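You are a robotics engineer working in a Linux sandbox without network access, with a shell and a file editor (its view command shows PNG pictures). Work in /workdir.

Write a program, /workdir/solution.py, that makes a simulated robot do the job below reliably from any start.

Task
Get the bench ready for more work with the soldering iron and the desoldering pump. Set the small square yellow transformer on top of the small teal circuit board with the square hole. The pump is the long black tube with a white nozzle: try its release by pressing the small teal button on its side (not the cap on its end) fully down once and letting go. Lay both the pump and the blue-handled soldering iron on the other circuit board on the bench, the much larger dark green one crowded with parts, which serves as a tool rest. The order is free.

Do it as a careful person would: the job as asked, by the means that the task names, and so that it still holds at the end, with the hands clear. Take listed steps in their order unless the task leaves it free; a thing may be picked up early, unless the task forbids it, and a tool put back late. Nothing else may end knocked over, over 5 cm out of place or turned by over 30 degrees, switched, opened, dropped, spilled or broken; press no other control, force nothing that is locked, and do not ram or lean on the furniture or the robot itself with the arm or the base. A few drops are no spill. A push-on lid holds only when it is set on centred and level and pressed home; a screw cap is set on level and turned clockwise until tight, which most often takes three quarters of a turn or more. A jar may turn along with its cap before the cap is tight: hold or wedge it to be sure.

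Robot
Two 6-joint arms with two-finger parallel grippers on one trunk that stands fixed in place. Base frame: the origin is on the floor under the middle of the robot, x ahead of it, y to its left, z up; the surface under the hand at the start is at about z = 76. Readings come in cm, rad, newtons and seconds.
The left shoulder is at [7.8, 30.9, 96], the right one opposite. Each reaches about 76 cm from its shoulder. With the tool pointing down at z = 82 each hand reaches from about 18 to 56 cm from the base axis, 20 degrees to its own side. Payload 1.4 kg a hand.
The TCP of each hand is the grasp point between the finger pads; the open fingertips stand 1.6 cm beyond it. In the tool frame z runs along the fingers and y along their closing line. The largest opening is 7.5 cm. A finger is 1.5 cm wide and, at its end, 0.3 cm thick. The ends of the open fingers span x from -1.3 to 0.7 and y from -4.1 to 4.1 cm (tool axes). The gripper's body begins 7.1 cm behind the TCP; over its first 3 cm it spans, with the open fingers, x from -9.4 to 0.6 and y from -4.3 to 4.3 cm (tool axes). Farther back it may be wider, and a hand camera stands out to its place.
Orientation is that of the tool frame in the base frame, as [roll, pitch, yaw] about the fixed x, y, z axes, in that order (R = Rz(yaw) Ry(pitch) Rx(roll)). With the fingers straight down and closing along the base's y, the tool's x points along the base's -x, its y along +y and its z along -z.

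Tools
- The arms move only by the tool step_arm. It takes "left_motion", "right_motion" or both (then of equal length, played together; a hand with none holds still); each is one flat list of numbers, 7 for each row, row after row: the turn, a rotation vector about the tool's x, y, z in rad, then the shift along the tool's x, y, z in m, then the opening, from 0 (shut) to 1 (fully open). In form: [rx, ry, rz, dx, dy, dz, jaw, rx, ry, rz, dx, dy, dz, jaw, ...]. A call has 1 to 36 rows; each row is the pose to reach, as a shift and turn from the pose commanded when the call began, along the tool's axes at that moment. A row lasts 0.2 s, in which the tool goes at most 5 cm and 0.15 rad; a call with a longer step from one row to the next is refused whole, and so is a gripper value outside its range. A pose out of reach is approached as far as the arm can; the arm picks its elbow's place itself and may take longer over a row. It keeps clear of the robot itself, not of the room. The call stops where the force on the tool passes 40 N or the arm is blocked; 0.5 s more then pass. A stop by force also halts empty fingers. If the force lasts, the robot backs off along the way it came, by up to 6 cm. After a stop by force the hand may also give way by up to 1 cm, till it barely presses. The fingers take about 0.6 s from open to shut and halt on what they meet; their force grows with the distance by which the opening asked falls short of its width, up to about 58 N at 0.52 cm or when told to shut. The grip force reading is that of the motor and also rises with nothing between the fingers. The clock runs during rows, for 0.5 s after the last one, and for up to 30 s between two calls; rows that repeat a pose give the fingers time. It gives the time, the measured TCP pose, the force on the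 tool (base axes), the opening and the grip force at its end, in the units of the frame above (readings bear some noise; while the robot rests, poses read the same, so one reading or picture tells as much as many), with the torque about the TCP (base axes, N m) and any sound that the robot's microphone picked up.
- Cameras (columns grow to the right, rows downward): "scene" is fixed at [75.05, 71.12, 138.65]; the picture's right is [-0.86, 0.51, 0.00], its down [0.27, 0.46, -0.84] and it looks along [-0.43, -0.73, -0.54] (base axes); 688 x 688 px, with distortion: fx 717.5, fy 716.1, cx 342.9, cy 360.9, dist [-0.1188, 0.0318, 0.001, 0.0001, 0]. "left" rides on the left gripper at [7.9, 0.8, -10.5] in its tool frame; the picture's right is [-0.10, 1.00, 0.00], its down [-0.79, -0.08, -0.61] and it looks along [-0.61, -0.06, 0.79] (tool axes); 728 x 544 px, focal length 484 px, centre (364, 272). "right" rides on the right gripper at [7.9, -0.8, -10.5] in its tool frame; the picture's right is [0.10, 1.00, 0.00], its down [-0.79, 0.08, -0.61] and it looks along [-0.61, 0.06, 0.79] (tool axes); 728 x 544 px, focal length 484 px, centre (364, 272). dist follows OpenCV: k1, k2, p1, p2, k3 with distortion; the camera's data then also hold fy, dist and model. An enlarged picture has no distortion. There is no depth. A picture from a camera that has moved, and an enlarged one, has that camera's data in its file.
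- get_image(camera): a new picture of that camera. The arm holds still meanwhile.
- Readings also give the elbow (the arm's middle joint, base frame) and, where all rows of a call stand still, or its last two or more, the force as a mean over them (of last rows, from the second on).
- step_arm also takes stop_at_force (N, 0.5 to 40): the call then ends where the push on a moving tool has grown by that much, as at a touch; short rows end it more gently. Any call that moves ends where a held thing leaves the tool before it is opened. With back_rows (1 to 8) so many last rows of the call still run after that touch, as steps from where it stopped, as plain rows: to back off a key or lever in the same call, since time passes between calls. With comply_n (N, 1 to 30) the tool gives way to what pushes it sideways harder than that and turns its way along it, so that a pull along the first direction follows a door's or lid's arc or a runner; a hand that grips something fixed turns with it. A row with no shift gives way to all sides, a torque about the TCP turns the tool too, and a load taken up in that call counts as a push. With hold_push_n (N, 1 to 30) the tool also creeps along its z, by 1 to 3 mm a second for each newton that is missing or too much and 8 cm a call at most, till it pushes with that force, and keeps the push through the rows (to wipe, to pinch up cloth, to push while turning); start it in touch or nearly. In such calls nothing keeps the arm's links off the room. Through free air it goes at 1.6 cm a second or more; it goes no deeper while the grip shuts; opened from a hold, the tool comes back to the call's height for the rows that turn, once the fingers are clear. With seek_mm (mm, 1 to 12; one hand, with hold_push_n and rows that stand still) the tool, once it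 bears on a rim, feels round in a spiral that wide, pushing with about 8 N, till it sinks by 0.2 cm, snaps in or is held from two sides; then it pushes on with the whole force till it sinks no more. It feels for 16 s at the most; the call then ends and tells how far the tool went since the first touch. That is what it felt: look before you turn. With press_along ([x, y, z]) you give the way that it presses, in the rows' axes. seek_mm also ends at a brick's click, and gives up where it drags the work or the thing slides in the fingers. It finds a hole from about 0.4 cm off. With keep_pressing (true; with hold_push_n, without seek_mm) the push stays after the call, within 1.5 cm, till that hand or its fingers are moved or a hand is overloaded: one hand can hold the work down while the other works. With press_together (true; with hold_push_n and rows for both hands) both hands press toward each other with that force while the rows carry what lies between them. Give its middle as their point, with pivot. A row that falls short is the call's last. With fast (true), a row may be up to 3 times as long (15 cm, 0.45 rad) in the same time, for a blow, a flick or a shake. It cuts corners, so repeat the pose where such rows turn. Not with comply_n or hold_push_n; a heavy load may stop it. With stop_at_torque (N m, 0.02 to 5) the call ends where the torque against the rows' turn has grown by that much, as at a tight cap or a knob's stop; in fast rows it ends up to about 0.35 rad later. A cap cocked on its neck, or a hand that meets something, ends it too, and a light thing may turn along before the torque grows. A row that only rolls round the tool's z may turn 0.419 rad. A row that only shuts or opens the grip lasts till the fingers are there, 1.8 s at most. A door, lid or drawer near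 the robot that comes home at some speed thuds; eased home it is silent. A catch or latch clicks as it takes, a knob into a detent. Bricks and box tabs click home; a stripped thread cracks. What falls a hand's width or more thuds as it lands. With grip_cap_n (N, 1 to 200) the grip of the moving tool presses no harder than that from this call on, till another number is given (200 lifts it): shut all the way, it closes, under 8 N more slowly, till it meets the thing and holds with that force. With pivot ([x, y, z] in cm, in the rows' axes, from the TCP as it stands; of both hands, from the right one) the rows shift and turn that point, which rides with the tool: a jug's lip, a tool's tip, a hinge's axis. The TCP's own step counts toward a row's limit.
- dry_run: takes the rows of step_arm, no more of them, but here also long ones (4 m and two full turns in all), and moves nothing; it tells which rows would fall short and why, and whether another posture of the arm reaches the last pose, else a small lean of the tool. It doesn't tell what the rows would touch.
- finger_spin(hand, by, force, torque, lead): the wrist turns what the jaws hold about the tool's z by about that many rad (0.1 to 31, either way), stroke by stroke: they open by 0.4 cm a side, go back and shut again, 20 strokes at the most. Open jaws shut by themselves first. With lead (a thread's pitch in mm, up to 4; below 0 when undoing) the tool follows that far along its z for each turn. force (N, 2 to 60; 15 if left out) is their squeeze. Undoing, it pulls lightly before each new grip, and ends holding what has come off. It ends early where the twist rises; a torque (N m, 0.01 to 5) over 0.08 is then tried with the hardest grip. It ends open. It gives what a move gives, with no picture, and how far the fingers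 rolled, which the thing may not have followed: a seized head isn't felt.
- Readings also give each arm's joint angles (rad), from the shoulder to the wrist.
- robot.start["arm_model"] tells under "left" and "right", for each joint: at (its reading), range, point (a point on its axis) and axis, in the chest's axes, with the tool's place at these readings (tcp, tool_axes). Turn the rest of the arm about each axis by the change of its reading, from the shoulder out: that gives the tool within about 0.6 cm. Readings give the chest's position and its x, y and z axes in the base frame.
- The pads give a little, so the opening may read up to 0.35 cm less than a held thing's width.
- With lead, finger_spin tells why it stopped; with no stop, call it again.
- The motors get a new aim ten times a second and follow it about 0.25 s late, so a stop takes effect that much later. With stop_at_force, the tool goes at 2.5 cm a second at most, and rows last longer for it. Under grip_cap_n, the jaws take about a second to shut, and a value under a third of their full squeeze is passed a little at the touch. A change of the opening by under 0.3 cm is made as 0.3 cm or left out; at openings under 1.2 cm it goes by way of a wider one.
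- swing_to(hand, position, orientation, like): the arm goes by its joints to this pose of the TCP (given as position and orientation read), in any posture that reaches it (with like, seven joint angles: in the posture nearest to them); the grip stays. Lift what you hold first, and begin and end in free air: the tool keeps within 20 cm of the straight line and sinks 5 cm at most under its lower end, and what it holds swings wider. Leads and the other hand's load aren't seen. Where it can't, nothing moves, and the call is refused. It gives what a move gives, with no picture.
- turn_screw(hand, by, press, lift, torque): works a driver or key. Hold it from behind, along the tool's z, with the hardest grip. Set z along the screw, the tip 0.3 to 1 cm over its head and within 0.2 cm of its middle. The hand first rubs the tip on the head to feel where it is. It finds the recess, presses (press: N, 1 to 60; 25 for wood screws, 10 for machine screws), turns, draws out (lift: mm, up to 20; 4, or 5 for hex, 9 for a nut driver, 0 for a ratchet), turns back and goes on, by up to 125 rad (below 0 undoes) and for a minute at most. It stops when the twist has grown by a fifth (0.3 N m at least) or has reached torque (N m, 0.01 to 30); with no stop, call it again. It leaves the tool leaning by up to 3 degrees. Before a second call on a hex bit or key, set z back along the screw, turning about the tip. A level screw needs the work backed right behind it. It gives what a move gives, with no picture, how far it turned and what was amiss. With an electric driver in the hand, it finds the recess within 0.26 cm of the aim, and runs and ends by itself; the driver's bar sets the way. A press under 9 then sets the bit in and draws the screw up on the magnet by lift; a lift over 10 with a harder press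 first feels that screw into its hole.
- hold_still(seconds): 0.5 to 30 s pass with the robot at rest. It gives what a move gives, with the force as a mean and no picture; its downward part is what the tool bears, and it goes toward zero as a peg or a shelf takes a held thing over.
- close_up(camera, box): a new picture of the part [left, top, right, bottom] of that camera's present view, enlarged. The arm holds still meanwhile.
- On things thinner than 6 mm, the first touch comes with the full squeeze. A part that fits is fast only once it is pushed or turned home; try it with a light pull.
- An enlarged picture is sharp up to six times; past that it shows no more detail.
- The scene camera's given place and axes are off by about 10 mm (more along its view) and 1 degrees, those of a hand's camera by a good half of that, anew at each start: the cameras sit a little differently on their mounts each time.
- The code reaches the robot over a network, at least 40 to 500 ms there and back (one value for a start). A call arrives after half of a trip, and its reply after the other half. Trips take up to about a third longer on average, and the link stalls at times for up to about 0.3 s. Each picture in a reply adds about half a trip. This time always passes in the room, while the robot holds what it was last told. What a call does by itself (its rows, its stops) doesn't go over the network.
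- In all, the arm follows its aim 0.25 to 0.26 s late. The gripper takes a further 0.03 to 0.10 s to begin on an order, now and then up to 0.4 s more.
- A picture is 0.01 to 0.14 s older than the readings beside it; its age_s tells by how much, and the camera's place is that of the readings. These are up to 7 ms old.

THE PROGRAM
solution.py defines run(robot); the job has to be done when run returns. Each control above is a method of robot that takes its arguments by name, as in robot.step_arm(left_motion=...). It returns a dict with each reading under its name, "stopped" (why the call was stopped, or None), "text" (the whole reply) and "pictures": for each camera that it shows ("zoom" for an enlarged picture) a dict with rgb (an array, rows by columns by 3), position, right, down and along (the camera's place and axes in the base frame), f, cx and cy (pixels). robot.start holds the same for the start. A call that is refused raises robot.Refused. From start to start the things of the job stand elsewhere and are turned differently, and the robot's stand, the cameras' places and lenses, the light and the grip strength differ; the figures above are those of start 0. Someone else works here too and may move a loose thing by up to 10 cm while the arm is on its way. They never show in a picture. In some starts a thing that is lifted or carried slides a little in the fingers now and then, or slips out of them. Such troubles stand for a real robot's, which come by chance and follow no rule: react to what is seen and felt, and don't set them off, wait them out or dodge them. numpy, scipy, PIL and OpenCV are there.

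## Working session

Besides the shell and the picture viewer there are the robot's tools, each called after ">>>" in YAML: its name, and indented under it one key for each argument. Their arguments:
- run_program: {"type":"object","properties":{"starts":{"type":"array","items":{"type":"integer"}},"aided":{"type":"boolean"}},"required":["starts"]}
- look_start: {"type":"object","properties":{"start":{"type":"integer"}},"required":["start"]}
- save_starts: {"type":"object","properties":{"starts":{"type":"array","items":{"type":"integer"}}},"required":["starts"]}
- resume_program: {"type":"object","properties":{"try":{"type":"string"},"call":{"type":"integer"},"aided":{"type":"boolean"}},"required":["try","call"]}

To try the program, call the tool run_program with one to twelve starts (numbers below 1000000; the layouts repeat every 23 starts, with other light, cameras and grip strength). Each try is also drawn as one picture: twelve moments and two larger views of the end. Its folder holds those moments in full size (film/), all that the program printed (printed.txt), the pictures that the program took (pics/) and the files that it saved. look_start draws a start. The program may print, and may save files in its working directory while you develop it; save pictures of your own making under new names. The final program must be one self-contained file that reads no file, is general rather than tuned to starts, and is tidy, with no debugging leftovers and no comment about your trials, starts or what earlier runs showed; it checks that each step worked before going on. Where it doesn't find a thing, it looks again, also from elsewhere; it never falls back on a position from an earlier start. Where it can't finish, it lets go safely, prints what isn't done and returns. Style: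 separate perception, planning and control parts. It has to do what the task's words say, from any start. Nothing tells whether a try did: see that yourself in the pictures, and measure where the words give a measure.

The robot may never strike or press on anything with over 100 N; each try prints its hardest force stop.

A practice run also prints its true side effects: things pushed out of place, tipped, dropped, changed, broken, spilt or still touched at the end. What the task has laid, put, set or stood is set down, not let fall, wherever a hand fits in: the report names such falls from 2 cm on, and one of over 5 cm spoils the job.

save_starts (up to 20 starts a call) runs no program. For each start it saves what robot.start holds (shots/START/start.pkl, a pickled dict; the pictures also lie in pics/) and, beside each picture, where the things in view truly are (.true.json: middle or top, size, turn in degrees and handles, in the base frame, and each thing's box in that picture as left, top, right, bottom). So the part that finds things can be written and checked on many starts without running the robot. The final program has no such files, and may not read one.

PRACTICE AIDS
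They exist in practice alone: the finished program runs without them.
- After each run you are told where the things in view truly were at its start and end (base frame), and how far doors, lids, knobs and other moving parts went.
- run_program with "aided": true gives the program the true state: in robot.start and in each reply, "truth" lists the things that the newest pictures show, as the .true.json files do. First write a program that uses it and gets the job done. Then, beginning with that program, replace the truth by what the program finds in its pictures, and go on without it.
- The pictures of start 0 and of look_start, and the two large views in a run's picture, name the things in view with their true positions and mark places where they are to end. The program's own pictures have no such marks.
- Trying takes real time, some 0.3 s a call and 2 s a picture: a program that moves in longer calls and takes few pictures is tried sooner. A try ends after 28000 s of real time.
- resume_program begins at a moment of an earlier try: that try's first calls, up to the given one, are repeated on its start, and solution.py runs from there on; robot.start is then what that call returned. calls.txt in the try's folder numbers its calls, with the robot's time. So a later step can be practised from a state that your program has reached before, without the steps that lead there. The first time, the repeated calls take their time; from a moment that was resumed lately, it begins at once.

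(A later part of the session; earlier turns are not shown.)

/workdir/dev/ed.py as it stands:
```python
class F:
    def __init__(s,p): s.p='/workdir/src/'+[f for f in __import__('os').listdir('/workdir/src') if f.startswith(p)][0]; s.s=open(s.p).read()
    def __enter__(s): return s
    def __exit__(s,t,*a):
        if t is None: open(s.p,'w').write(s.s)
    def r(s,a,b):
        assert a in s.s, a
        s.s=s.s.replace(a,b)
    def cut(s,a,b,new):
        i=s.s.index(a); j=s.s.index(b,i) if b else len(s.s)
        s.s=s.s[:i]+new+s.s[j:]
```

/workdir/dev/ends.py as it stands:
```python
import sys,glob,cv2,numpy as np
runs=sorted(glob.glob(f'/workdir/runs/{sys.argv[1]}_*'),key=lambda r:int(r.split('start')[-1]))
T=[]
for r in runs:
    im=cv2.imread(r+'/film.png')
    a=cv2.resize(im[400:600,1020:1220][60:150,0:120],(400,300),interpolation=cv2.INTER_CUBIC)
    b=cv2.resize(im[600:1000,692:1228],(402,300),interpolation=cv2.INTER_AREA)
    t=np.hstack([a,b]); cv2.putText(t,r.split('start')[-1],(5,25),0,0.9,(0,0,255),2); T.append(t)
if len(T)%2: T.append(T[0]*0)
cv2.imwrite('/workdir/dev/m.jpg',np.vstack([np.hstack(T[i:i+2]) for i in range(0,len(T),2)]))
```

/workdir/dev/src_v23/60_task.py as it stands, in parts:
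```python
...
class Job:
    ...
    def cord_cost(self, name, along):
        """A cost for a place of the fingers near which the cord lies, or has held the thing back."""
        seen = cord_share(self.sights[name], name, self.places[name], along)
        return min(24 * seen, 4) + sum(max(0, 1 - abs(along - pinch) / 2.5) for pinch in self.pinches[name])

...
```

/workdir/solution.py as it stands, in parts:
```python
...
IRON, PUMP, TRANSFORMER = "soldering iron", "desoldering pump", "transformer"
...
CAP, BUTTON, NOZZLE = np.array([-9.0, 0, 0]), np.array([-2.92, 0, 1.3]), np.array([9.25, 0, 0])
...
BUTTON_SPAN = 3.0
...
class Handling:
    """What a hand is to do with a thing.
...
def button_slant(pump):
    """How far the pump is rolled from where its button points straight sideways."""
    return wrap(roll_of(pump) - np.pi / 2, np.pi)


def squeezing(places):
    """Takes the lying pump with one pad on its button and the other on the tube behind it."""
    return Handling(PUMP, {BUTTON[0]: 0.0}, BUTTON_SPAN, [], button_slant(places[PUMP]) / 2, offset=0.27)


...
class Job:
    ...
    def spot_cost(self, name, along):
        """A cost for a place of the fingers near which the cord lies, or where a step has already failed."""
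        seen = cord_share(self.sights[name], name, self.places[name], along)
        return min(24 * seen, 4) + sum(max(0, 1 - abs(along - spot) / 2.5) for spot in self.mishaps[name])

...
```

View /workdir/dev/m.jpg

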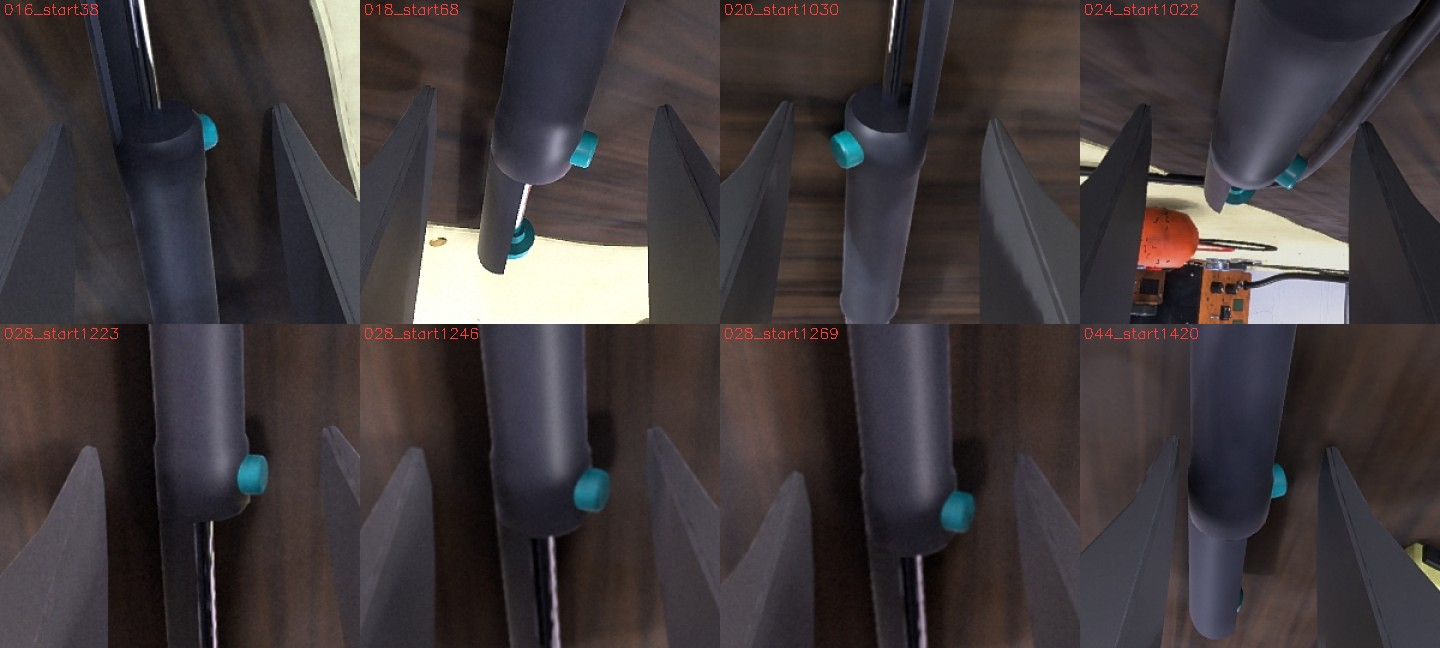

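```bash
cd /workdir/dev; cat > e1.py <<'E'
from ed import F
with F('60') as f:
    f.r('self.mishaps = ','self.pinches = ')
    f.r('''    def spot_cost(self, name, along):
        """A cost for a place of the fingers near which the cord lies, or where a step has already failed."""''','''    def cord_cost(self, name, along):
        """A cost for a place of the fingers near which the cord lies, or has held the thing back."""''')
    f.r('abs(along - spot) / 2.5) for spot in self.mishaps[name])','abs(along - pinch) / 2.5) for pinch in self.pinches[name])')
    f.r('self.spot_cost(','self.cord_cost(')
    f.r('self.mishaps[handling.name]','self.pinches[handling.name]')
    f.r('len(self.mishaps[PUMP]) > 2','self.missed_presses > 2')
    f.r('self.mishaps[PUMP].append(BUTTON[0])','self.missed_presses += 1')
    f.r('self.pressed, self.upper_tool = False, None','self.pressed, self.missed_presses, self.upper_tool = False, 0, None')
    f.r('squeezing(self.places)','squeezing(self.places, self.missed_presses)')
    f.r('(2.15, 2.42)','(2.14, 2.42)')
with F('40') as f:
    f.r('''def squeezing(places):
    """Takes the lying pump with one pad on its button and the other on the tube behind it."""
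    return Handling(PUMP, {BUTTON[0]: 0.0}, BUTTON_SPAN, [], button_slant(places[PUMP]) / 2, offset=0.27)''','''def squeezing(places, misses):
    """Takes the lying pump with one pad on its button and the other behind it. Each earlier miss adds to the cost."""
    return Handling(PUMP, {BUTTON[0]: 2.0 * misses}, BUTTON_SPAN, [], 0.6 * button_slant(places[PUMP]), offset=0.27)''')
E
./py e1.py; cd ..; cat src/[0-9]*.py > solution.py; python dev/lint.py; grep -n mishap solution.py; cp solution.py dev/final_v5.py; cp -r src dev/src_v25
```

```text
long lines [] trailing [] lines 1832
unused ['_', '__init__', 'run']
[]
```

>>> run_program:
  starts: [174,175,176,177,178,179,180,188]

```text
start 174: the program ran to its end; ended at 801 s after 454 calls; force stops 0; side effects: none; picture: runs/045_start174/film.png
truly, at the start (base frame, cm): small transformer middle [34.9, 26.1, 76.6], turned 0.0 degrees; power circuit board middle [32.8, 4.6, 76.9], turned -163.0 degrees; pump release button middle [44.7, 19.1, 78.1], slid to -0.0 (shut 0.0, open 0.2); desoldering pump middle [44.7, 16.1, 77.1], turned -101.0 degrees; wide green scrap board middle [35.8, -17.3, 76.8], turned 108.0 degrees; soldering iron middle [56.4, -0.3, 77.1], turned 11.0 degrees; pump plunger middle [46.3, 23.7, 77.1], slid to -0.0 (shut 0.0, open 4.0); iron temperature wheel middle [50.6, -1.7, 77.7], turned to 25.0 degrees (shut -125.0, open 125.0); soldering iron cord middle [63.9, 8.7, 76.7]; white solvent dish middle [64.0, -29.0, 77.7], turned -90.0 degrees; large screwdriver middle [76.0, 33.5, 77.1], turned -15.0 degrees; steel parts dish middle [72.0, -18.0, 77.0], turned -90.0 degrees
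truly, at the end (base frame, cm): small transformer middle [30.8, 4.2, 78.2], turned -72.0 degrees; power circuit board middle [32.8, 4.6, 76.9], turned -163.0 degrees; pump release button middle [35.4, -20.7, 77.2], slid to -0.0 (shut 0.0, open 0.2); desoldering pump middle [33.6, -18.3, 78.0], turned 108.0 degrees; wide green scrap board middle [35.7, -17.3, 76.8], turned 108.0 degrees; soldering iron middle [38.7, -16.5, 78.1], turned -72.0 degrees; pump plunger middle [36.0, -25.6, 77.2], slid to -0.0 (shut 0.0, open 4.0); iron temperature wheel middle [36.6, -10.8, 78.2], turned to 25.0 degrees (shut -125.0, open 125.0); white solvent dish middle [64.0, -29.0, 77.7], turned -90.0 degrees
truly, parts that move: pump release button slides from 0 (shut) to 2 (open) mm: -0 at the start, -0 to 2 on the way, -0 at the end; pump plunger slides from 0 (shut) to 40 (open) mm: -0 at the start, -0 to -0 on the way, -0 at the end; iron temperature wheel turns from -125 (shut) to 125 (open) degrees: 25 at the start, 25 to 25 on the way, 25 at the end; nipper handle turns from 0 (shut) to 30 (open) degrees: 29.8 at the start, 29.8 to 29.8 on the way, 29.8 at the end; bench outlet switch turns from -12 (shut) to 12 (open) degrees: -12 at the start, -12 to -12 on the way, -12 at the end
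Trouble: the right arm stopped: stopped in row 6 (right hand): the held thing left the tool; the commanded pose is now the measured one
Trouble: the right arm stopped: stopped in row 4 (right hand): the held thing left the tool; the commanded pose is now the measured one
The job is done.

start 175: the program ran to its end; ended at 866 s after 434 calls; force stops 0; side effects: none; picture: runs/045_start175/film.png
truly, at the start (base frame, cm): small transformer middle [25.1, 17.3, 76.6], turned -21.0 degrees; power circuit board middle [27.8, -8.3, 76.9], turned 92.0 degrees; pump release button middle [36.6, 12.6, 78.1], slid to -0.0 (shut 0.0, open 0.2); desoldering pump middle [37.5, 9.8, 77.1], turned -83.0 degrees; wide green scrap board middle [34.2, -35.9, 76.8], turned 36.0 degrees; soldering iron middle [47.0, 0.1, 77.1], turned 92.0 degrees; pump plunger middle [36.6, 17.4, 77.1], slid to -0.0 (shut 0.0, open 4.0); iron temperature wheel middle [47.0, -5.9, 77.6], turned to 25.0 degrees (shut -125.0, open 125.0); soldering iron cord middle [62.8, -0.1, 76.7]; large screwdriver middle [71.0, 23.5, 77.1], turned -15.0 degrees; white solvent dish middle [59.0, -39.0, 77.7], turned -90.0 degrees; steel parts dish middle [67.0, -28.0, 77.0], turned -90.0 degrees
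truly, at the end (base frame, cm): small transformer middle [27.4, -5.9, 78.2], turned -89.0 degrees; power circuit board middle [27.8, -8.3, 76.9], turned 92.0 degrees; desoldering pump middle [32.4, -35.2, 78.0], turned -146.0 degrees; wide green scrap board middle [34.2, -35.9, 76.8], turned 36.0 degrees; soldering iron middle [36.3, -37.7, 77.8], turned 42.0 degrees; iron temperature wheel middle [31.7, -41.5, 78.8], turned to 25.0 degrees (shut -125.0, open 125.0); pump plunger middle [38.9, -31.0, 78.7], slid to -0.0 (shut 0.0, open 4.0); soldering iron cord middle [54.5, -27.1, 77.3]; white solvent dish middle [59.0, -39.0, 77.7], turned -90.0 degrees; large screwdriver middle [71.0, 23.5, 77.1], turned -15.0 degrees
truly, parts that move: pump release button slides from 0 (shut) to 2 (open) mm: -0 at the start, -0 to 2 on the way, -0 at the end; pump plunger slides from 0 (shut) to 40 (open) mm: -0 at the start, -0 to -0 on the way, -0 at the end; iron temperature wheel turns from -125 (shut) to 125 (open) degrees: 25 at the start, 25 to 25 on the way, 25 at the end; nipper handle turns from 0 (shut) to 30 (open) degrees: 29.8 at the start, 29.8 to 29.8 on the way, 29.8 at the end; tweezer leaf turns from 0 (shut) to 3 (open) degrees: 3.2 at the start, 3.2 to 3.2 on the way, 3.2 at the end; bench outlet switch turns from -12 (shut) to 12 (open) degrees: -12 at the start, -12 to -12 on the way, -12 at the end
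Trouble: the right arm stopped: stopped in row 4 (right hand): the held thing left the tool; the commanded pose is now the measured one
The job is done.

start 176: the program ran to its end; ended at 615 s after 290 calls; force stops 0; side effects: none; picture: runs/045_start176/film.png
truly, at the start (base frame, cm): small transformer middle [38.1, 14.3, 76.6], turned 163.0 degrees; power circuit board middle [32.9, -5.9, 76.9], turned -60.0 degrees; pump release button middle [49.5, 14.3, 78.1], slid to -0.0 (shut 0.0, open 0.2); desoldering pump middle [49.3, 11.3, 77.1], turned -104.0 degrees; wide green scrap board middle [36.7, -29.1, 76.8], turned -91.0 degrees; soldering iron middle [54.8, -5.9, 77.1], turned 6.0 degrees; pump plunger middle [51.2, 18.8, 77.1], slid to -0.0 (shut 0.0, open 4.0); iron temperature wheel middle [48.8, -6.7, 77.7], turned to 25.0 degrees (shut -125.0, open 125.0); soldering iron cord middle [62.2, 3.0, 76.8]; large screwdriver middle [76.0, 28.5, 77.1], turned -15.0 degrees
truly, at the end (base frame, cm): small transformer middle [34.8, -7.8, 78.2], turned -149.0 degrees; power circuit board middle [32.9, -5.9, 76.9], turned -60.0 degrees; pump release button middle [34.9, -26.0, 78.3], slid to -0.0 (shut 0.0, open 0.2); desoldering pump middle [33.6, -28.9, 78.0], turned -93.0 degrees; wide green scrap board middle [36.7, -29.1, 76.8], turned -91.0 degrees; soldering iron middle [38.7, -28.6, 78.2], turned -91.0 degrees; pump plunger middle [33.9, -21.2, 78.7], slid to -0.0 (shut 0.0, open 4.0); iron temperature wheel middle [38.3, -22.6, 78.0], turned to 25.0 degrees (shut -125.0, open 125.0); white solvent dish middle [64.0, -34.0, 77.7], turned -90.0 degrees
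truly, parts that move: pump release button slides from 0 (shut) to 2 (open) mm: -0 at the start, -0 to 2 on the way, -0 at the end; pump plunger slides from 0 (shut) to 40 (open) mm: -0 at the start, -0 to -0 on the way, -0 at the end; iron temperature wheel turns from -125 (shut) to 125 (open) degrees: 25 at the start, 25 to 25 on the way, 25 at the end; nipper handle turns from 0 (shut) to 30 (open) degrees: 29.8 at the start, 29.8 to 29.8 on the way, 29.8 at the end; bench outlet switch turns from -12 (shut) to 12 (open) degrees: -12 at the start, -12 to -12 on the way, -12 at the end
The job is done.

start 177: the program ran to its end; ended at 658 s after 339 calls; force stops 0; side effects: none; picture: runs/045_start177/film.png
truly, at the start (base frame, cm): small transformer middle [36.1, 11.2, 76.6], turned 127.0 degrees; power circuit board middle [32.8, -3.3, 76.9], turned 163.0 degrees; pump release button middle [47.2, 15.1, 77.9], slid to -0.0 (shut 0.0, open 0.2); desoldering pump middle [48.0, 12.2, 77.1], turned -90.0 degrees; wide green scrap board middle [41.7, -22.8, 76.8], turned -172.0 degrees; soldering iron middle [52.4, -3.3, 77.2], turned 0.0 degrees; iron temperature wheel middle [46.4, -3.5, 77.9], turned to 25.0 degrees (shut -125.0, open 125.0); pump plunger middle [48.0, 19.9, 77.1], slid to -0.0 (shut 0.0, open 4.0); soldering iron cord middle [61.9, 11.2, 76.7]; white solvent dish middle [64.0, -34.0, 77.7], turned -90.0 degrees
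truly, at the end (base frame, cm): small transformer middle [30.7, -3.3, 78.2], turned 75.0 degrees; power circuit board middle [32.8, -3.3, 76.9], turned 163.0 degrees; pump release button middle [39.1, -26.7, 79.0], slid to -0.0 (shut 0.0, open 0.2); desoldering pump middle [41.7, -25.3, 78.1], turned 10.0 degrees; wide green scrap board middle [41.8, -23.2, 76.8], turned -172.0 degrees; soldering iron middle [42.3, -19.8, 78.1], turned 7.0 degrees; pump plunger middle [34.1, -26.6, 79.0], slid to -0.0 (shut 0.0, open 4.0); iron temperature wheel middle [36.4, -20.8, 78.1], turned to 25.0 degrees (shut -125.0, open 125.0); white solvent dish middle [64.0, -34.0, 77.7], turned -90.0 degrees
truly, parts that move: pump release button slides from 0 (shut) to 2 (open) mm: -0 at the start, -0 to 2 on the way, -0 at the end; iron temperature wheel turns from -125 (shut) to 125 (open) degrees: 25 at the start, 25 to 25 on the way, 25 at the end; pump plunger slides from 0 (shut) to 40 (open) mm: -0 at the start, -0 to -0 on the way, -0 at the end; nipper handle turns from 0 (shut) to 30 (open) degrees: 29.8 at the start, 29.8 to 29.8 on the way, 29.8 at the end; bench outlet switch turns from -12 (shut) to 12 (open) degrees: -12 at the start, -12 to -12 on the way, -12 at the end
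The job is done.

start 178: the program ran to its end; ended at 707 s after 325 calls; force stops 0; side effects: none; picture: runs/045_start178/film.png
truly, at the start (base frame, cm): small transformer middle [38.7, 13.9, 76.6], turned -109.0 degrees; power circuit board middle [32.8, -5.1, 76.9], turned 135.0 degrees; pump release button middle [46.4, 10.6, 78.1], slid to -0.0 (shut 0.0, open 0.2); desoldering pump middle [47.2, 7.7, 77.1], turned -85.0 degrees; wide green scrap board middle [37.0, -30.3, 76.8], turned -71.0 degrees; soldering iron middle [63.8, -12.0, 77.1], turned -164.0 degrees; pump plunger middle [46.5, 15.4, 77.1], slid to -0.0 (shut 0.0, open 4.0); large screwdriver middle [76.0, 23.5, 77.1], turned -15.0 degrees; iron temperature wheel middle [69.7, -10.5, 77.6], turned to 25.0 degrees (shut -125.0, open 125.0); white solvent dish middle [64.0, -39.0, 77.7], turned -90.0 degrees; steel parts dish middle [72.0, -28.0, 77.0], turned -90.0 degrees; soldering iron cord middle [74.4, 5.4, 76.7]; nipper handle middle [76.5, 24.0, 77.8], turned to 29.8 degrees (shut 0.0, open 30.0); wire nippers middle [75.8, 28.7, 76.7], turned 5.0 degrees
truly, at the end (base frame, cm): small transformer middle [31.4, -3.8, 78.2], turned -133.0 degrees; power circuit board middle [32.8, -5.1, 76.9], turned 135.0 degrees; desoldering pump middle [33.9, -31.3, 78.0], turned 97.0 degrees; wide green scrap board middle [37.3, -30.3, 76.8], turned -71.0 degrees; soldering iron middle [38.5, -29.7, 77.6], turned -102.0 degrees; pump plunger middle [34.8, -38.9, 77.3], slid to -0.0 (shut 0.0, open 4.0); iron temperature wheel middle [39.5, -23.8, 78.2], turned to 25.0 degrees (shut -125.0, open 125.0); white solvent dish middle [64.0, -39.0, 77.7], turned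 -90.0 degrees; large screwdriver middle [76.0, 23.5, 77.1], turned -15.0 degrees
truly, parts that move: pump release button slides from 0 (shut) to 2 (open) mm: -0 at the start, -0 to 2 on the way, -0 at the end; pump plunger slides from 0 (shut) to 40 (open) mm: -0 at the start, -0 to -0 on the way, -0 at the end; iron temperature wheel turns from -125 (shut) to 125 (open) degrees: 25 at the start, 25 to 25 on the way, 25 at the end; nipper handle turns from 0 (shut) to 30 (open) degrees: 29.8 at the start, 29.8 to 29.8 on the way, 29.8 at the end; bench outlet switch turns from -12 (shut) to 12 (open) degrees: -12 at the start, -12 to -12 on the way, -12 at the end
The job is done.

start 179: the program ran to its end; ended at 893 s after 478 calls; force stops 0; side effects: none; picture: runs/045_start179/film.png
truly, at the start (base frame, cm): small transformer middle [36.8, 12.9, 76.6], turned 25.0 degrees; power circuit board middle [37.1, -7.1, 76.9], turned 128.0 degrees; pump release button middle [50.7, 11.0, 78.1], slid to -0.0 (shut 0.0, open 0.2); desoldering pump middle [52.5, 8.6, 77.1], turned -65.0 degrees; wide green scrap board middle [51.5, -31.5, 76.8], turned -78.0 degrees; soldering iron middle [61.9, -7.3, 77.3], turned 174.0 degrees; pump plunger middle [49.2, 15.6, 77.1], slid to -0.0 (shut 0.0, open 4.0)
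truly, at the end (base frame, cm): small transformer middle [35.1, -6.0, 78.2], turned 39.0 degrees; power circuit board middle [37.1, -7.1, 76.9], turned 128.0 degrees; pump release button middle [44.4, -27.6, 77.6], slid to -0.0 (shut 0.0, open 0.2); desoldering pump middle [45.8, -30.4, 78.1], turned -81.0 degrees; wide green scrap board middle [49.3, -29.5, 76.8], turned -81.0 degrees; soldering iron middle [52.0, -29.2, 78.2], turned -77.0 degrees; pump plunger middle [44.5, -22.8, 78.8], slid to -0.0 (shut 0.0, open 4.0); iron temperature wheel middle [50.8, -23.3, 78.5], turned to 25.0 degrees (shut -125.0, open 125.0)
truly, parts that move: pump release button slides from 0 (shut) to 2 (open) mm: -0 at the start, -0 to 2 on the way, -0 at the end; pump plunger slides from 0 (shut) to 40 (open) mm: -0 at the start, -0 to -0 on the way, -0 at the end; iron temperature wheel turns from -125 (shut) to 125 (open) degrees: 25 at the start, 25 to 25 on the way, 25 at the end; nipper handle turns from 0 (shut) to 30 (open) degrees: 29.8 at the start, 29.8 to 29.8 on the way, 29.8 at the end; bench outlet switch turns from -12 (shut) to 12 (open) degrees: -12 at the start, -12 to -12 on the way, -12 at the end
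Trouble: something holds the right hand back
Trouble: the right arm stopped: stopped in row 4 (right hand): the held thing left the tool; the commanded pose is now the measured one
Trouble: the right arm stopped: stopped in row 4 (right hand): the held thing left the tool; the commanded pose is now the measured one
The job is done.

start 180: the program ran to its end; ended at 609 s after 347 calls; force stops 0; side effects: none; picture: runs/045_start180/film.png
truly, at the start (base frame, cm): small transformer middle [29.3, 20.1, 76.6], turned 90.0 degrees; power circuit board middle [26.6, -1.1, 76.9], turned 171.0 degrees; pump release button middle [36.2, 13.8, 78.1], slid to -0.0 (shut 0.0, open 0.2); desoldering pump middle [36.9, 10.9, 77.1], turned -87.0 degrees; wide green scrap board middle [41.9, -29.5, 76.8], turned 72.0 degrees; soldering iron middle [42.7, 1.7, 77.1], turned 99.0 degrees; pump plunger middle [36.5, 18.6, 77.1], slid to -0.0 (shut 0.0, open 4.0); iron temperature wheel middle [43.4, -4.3, 77.6], turned to 25.0 degrees (shut -125.0, open 125.0); large screwdriver middle [71.0, 28.5, 77.1], turned -15.0 degrees; soldering iron cord middle [61.3, 2.4, 76.7]; white solvent dish middle [59.0, -34.0, 77.7], turned -90.0 degrees; nipper handle middle [71.5, 29.0, 77.8], turned to 29.8 degrees (shut 0.0, open 30.0); steel parts dish middle [67.0, -23.0, 77.0], turned -90.0 degrees; wire nippers middle [70.8, 33.7, 76.7], turned 5.0 degrees; small screwdriver middle [73.3, 24.2, 76.7], turned -18.0 degrees
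truly, at the end (base frame, cm): small transformer middle [24.6, -1.3, 78.2], turned 81.0 degrees; power circuit board middle [26.6, -1.1, 76.9], turned 171.0 degrees; pump release button middle [41.1, -27.1, 77.7], slid to -0.0 (shut 0.0, open 0.2); desoldering pump middle [39.2, -29.5, 78.3], turned -110.0 degrees; wide green scrap board middle [41.9, -29.5, 76.8], turned 72.0 degrees; soldering iron middle [44.6, -30.3, 78.2], turned -102.0 degrees; pump plunger middle [41.8, -22.2, 78.5], slid to -0.0 (shut 0.0, open 4.0); iron temperature wheel middle [46.2, -24.5, 78.5], turned to 25.0 degrees (shut -125.0, open 125.0); white solvent dish middle [59.0, -34.0, 77.7], turned -90.0 degrees; large screwdriver middle [71.0, 28.5, 77.1], turned -15.0 degrees
truly, parts that move: pump release button slides from 0 (shut) to 2 (open) mm: -0 at the start, -0 to 2 on the way, -0 at the end; pump plunger slides from 0 (shut) to 40 (open) mm: -0 at the start, -0 to -0 on the way, -0 at the end; iron temperature wheel turns from -125 (shut) to 125 (open) degrees: 25 at the start, 25 to 25 on the way, 25 at the end; nipper handle turns from 0 (shut) to 30 (open) degrees: 29.8 at the start, 29.8 to 29.8 on the way, 29.8 at the end; tweezer leaf turns from 0 (shut) to 3 (open) degrees: 3.2 at the start, 3.2 to 3.2 on the way, 3.2 at the end; bench outlet switch turns from -12 (shut) to 12 (open) degrees: -12 at the start, -12 to -12 on the way, -12 at the end
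Trouble: the left arm stopped: stopped in row 4 (left hand): the held thing left the tool; the commanded pose is now the measured one
The job is done.

start 188: the program ran to its end; ended at 650 s after 372 calls; force stops 0; side effects: none; picture: runs/045_start188/film.png
truly, at the start (base frame, cm): small transformer middle [44.9, 11.6, 76.6], turned 78.0 degrees; power circuit board middle [36.8, -2.7, 76.9], turned -163.0 degrees; pump release button middle [52.7, 15.1, 78.1], slid to -0.0 (shut 0.0, open 0.2); desoldering pump middle [53.3, 12.2, 77.1], turned -90.0 degrees; wide green scrap board middle [43.1, -25.2, 76.8], turned 46.0 degrees; soldering iron middle [65.5, -7.7, 77.1], turned 173.0 degrees; pump plunger middle [53.3, 19.9, 77.1], slid to -0.0 (shut 0.0, open 4.0); iron temperature wheel middle [71.5, -8.6, 77.6], turned to 25.0 degrees (shut -125.0, open 125.0)
truly, at the end (base frame, cm): small transformer middle [35.1, -4.1, 78.2], turned -162.0 degrees; power circuit board middle [36.8, -2.7, 76.9], turned -163.0 degrees; desoldering pump middle [42.1, -23.3, 78.1], turned -133.0 degrees; wide green scrap board middle [43.3, -25.1, 76.8], turned 46.0 degrees; soldering iron middle [45.1, -27.5, 78.1], turned -135.0 degrees; iron temperature wheel middle [49.4, -23.3, 78.2], turned to 25.0 degrees (shut -125.0, open 125.0)
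truly, parts that move: pump release button slides from 0 (shut) to 2 (open) mm: -0 at the start, -0 to 2 on the way, -0 at the end; pump plunger slides from 0 (shut) to 40 (open) mm: -0 at the start, -0 to -0 on the way, -0 at the end; iron temperature wheel turns from -125 (shut) to 125 (open) degrees: 25 at the start, 25 to 25 on the way, 25 at the end; nipper handle turns from 0 (shut) to 30 (open) degrees: 29.8 at the start, 29.8 to 29.8 on the way, 29.8 at the end; bench outlet switch turns from -12 (shut) to 12 (open) degrees: -12 at the start, -12 to -12 on the way, -12 at the end
Trouble: the desoldering pump is no longer where it was seen
The job is done.
```

```bash
cd /workdir && cat src/[0-9]*.py | cmp - solution.py && echo same && python dev/lint.py; cd dev && ./py ends.py 045; ls -la m.jpg; ls ../runs | tail -12; df -h /workdir | tail -1
```

```text
same
long lines [] trailing [] lines 1832
unused ['_', '__init__', 'run']
[]
-rw-r--r-- 1 agent agent 544492 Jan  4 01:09 m.jpg
044_start1413
044_start1419
044_start1420
044_start1421
045_start174
045_start175
045_start176
045_start177
045_start178
045_start179
045_start180
045_start188
/dev/vda        252G  6.4G   75G   8% /
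```

View /workdir/dev/m.jpg

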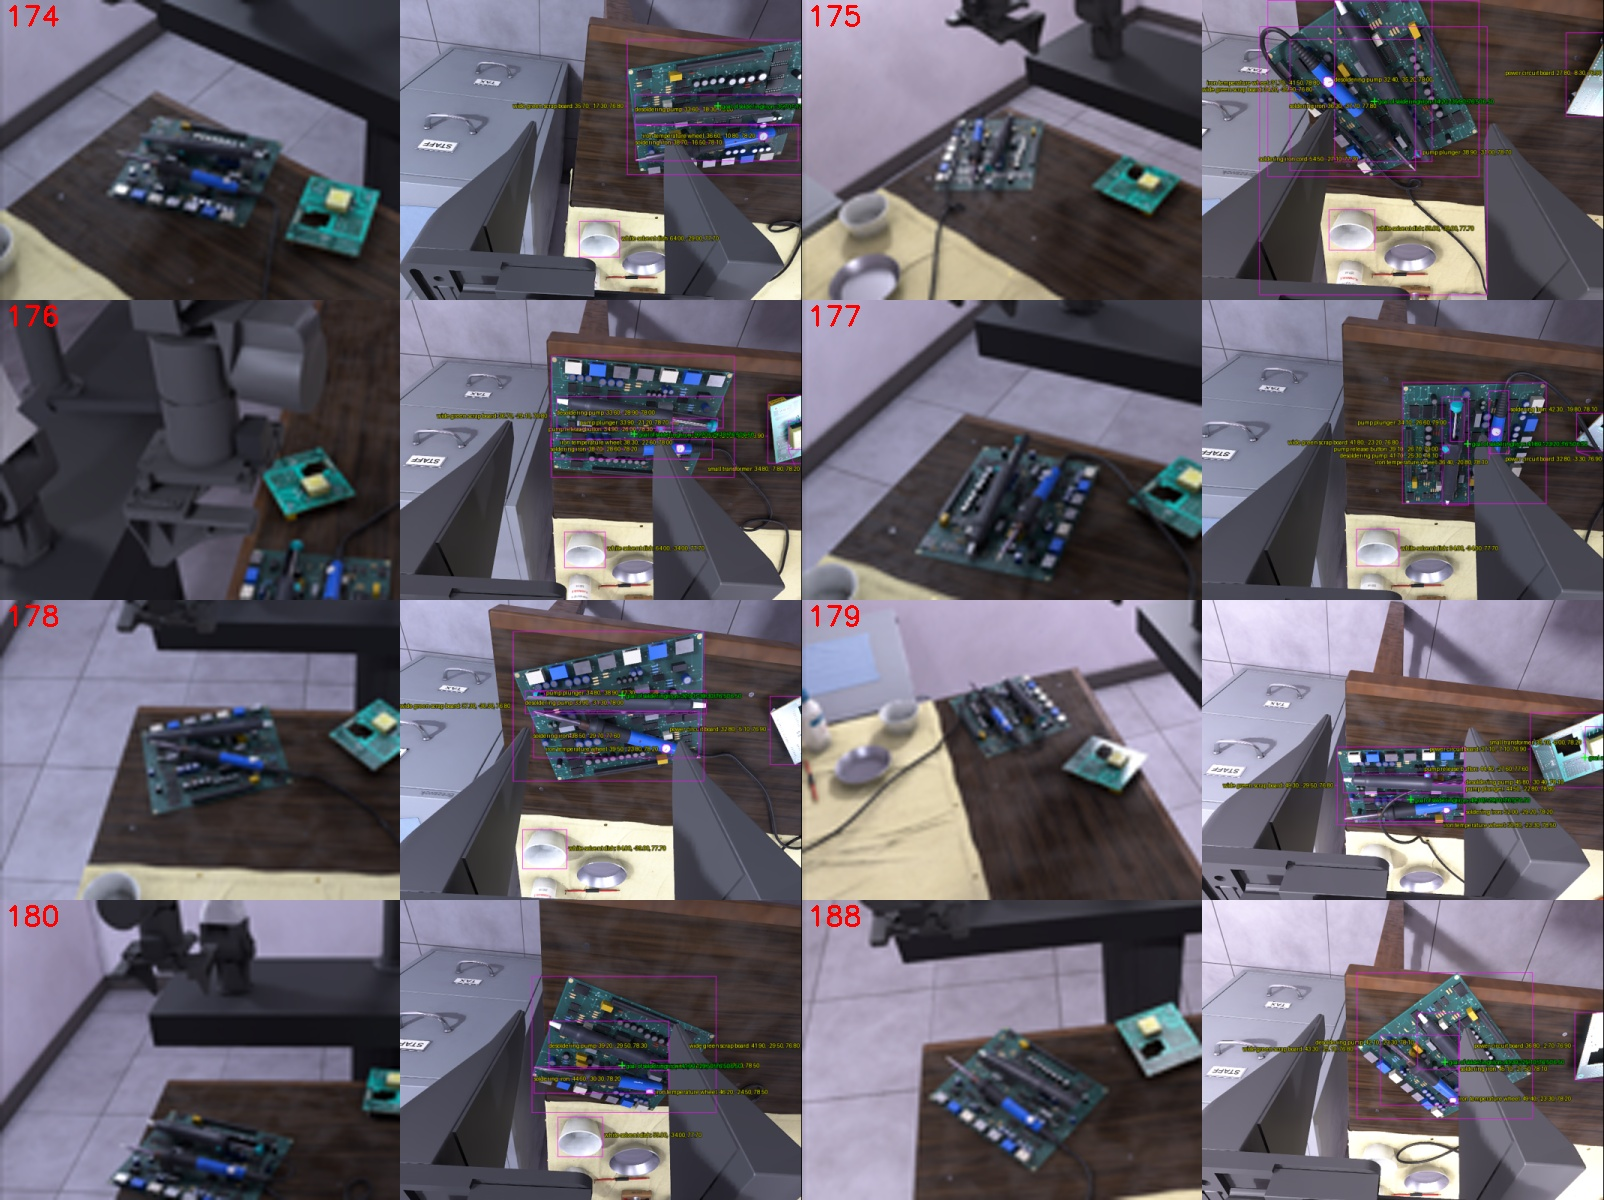

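```bash
cd /workdir && cat runs/045_start179/printed.txt | head -60; rm -rf runs/045_start17[4-8]/pics runs/045_start18*/pics
```

```text
Trouble: something holds the right hand back
Trouble: the right arm stopped: stopped in row 4 (right hand): the held thing left the tool; the commanded pose is now the measured one
Trouble: the right arm stopped: stopped in row 4 (right hand): the held thing left the tool; the commanded pose is now the measured one
The job is done.
```

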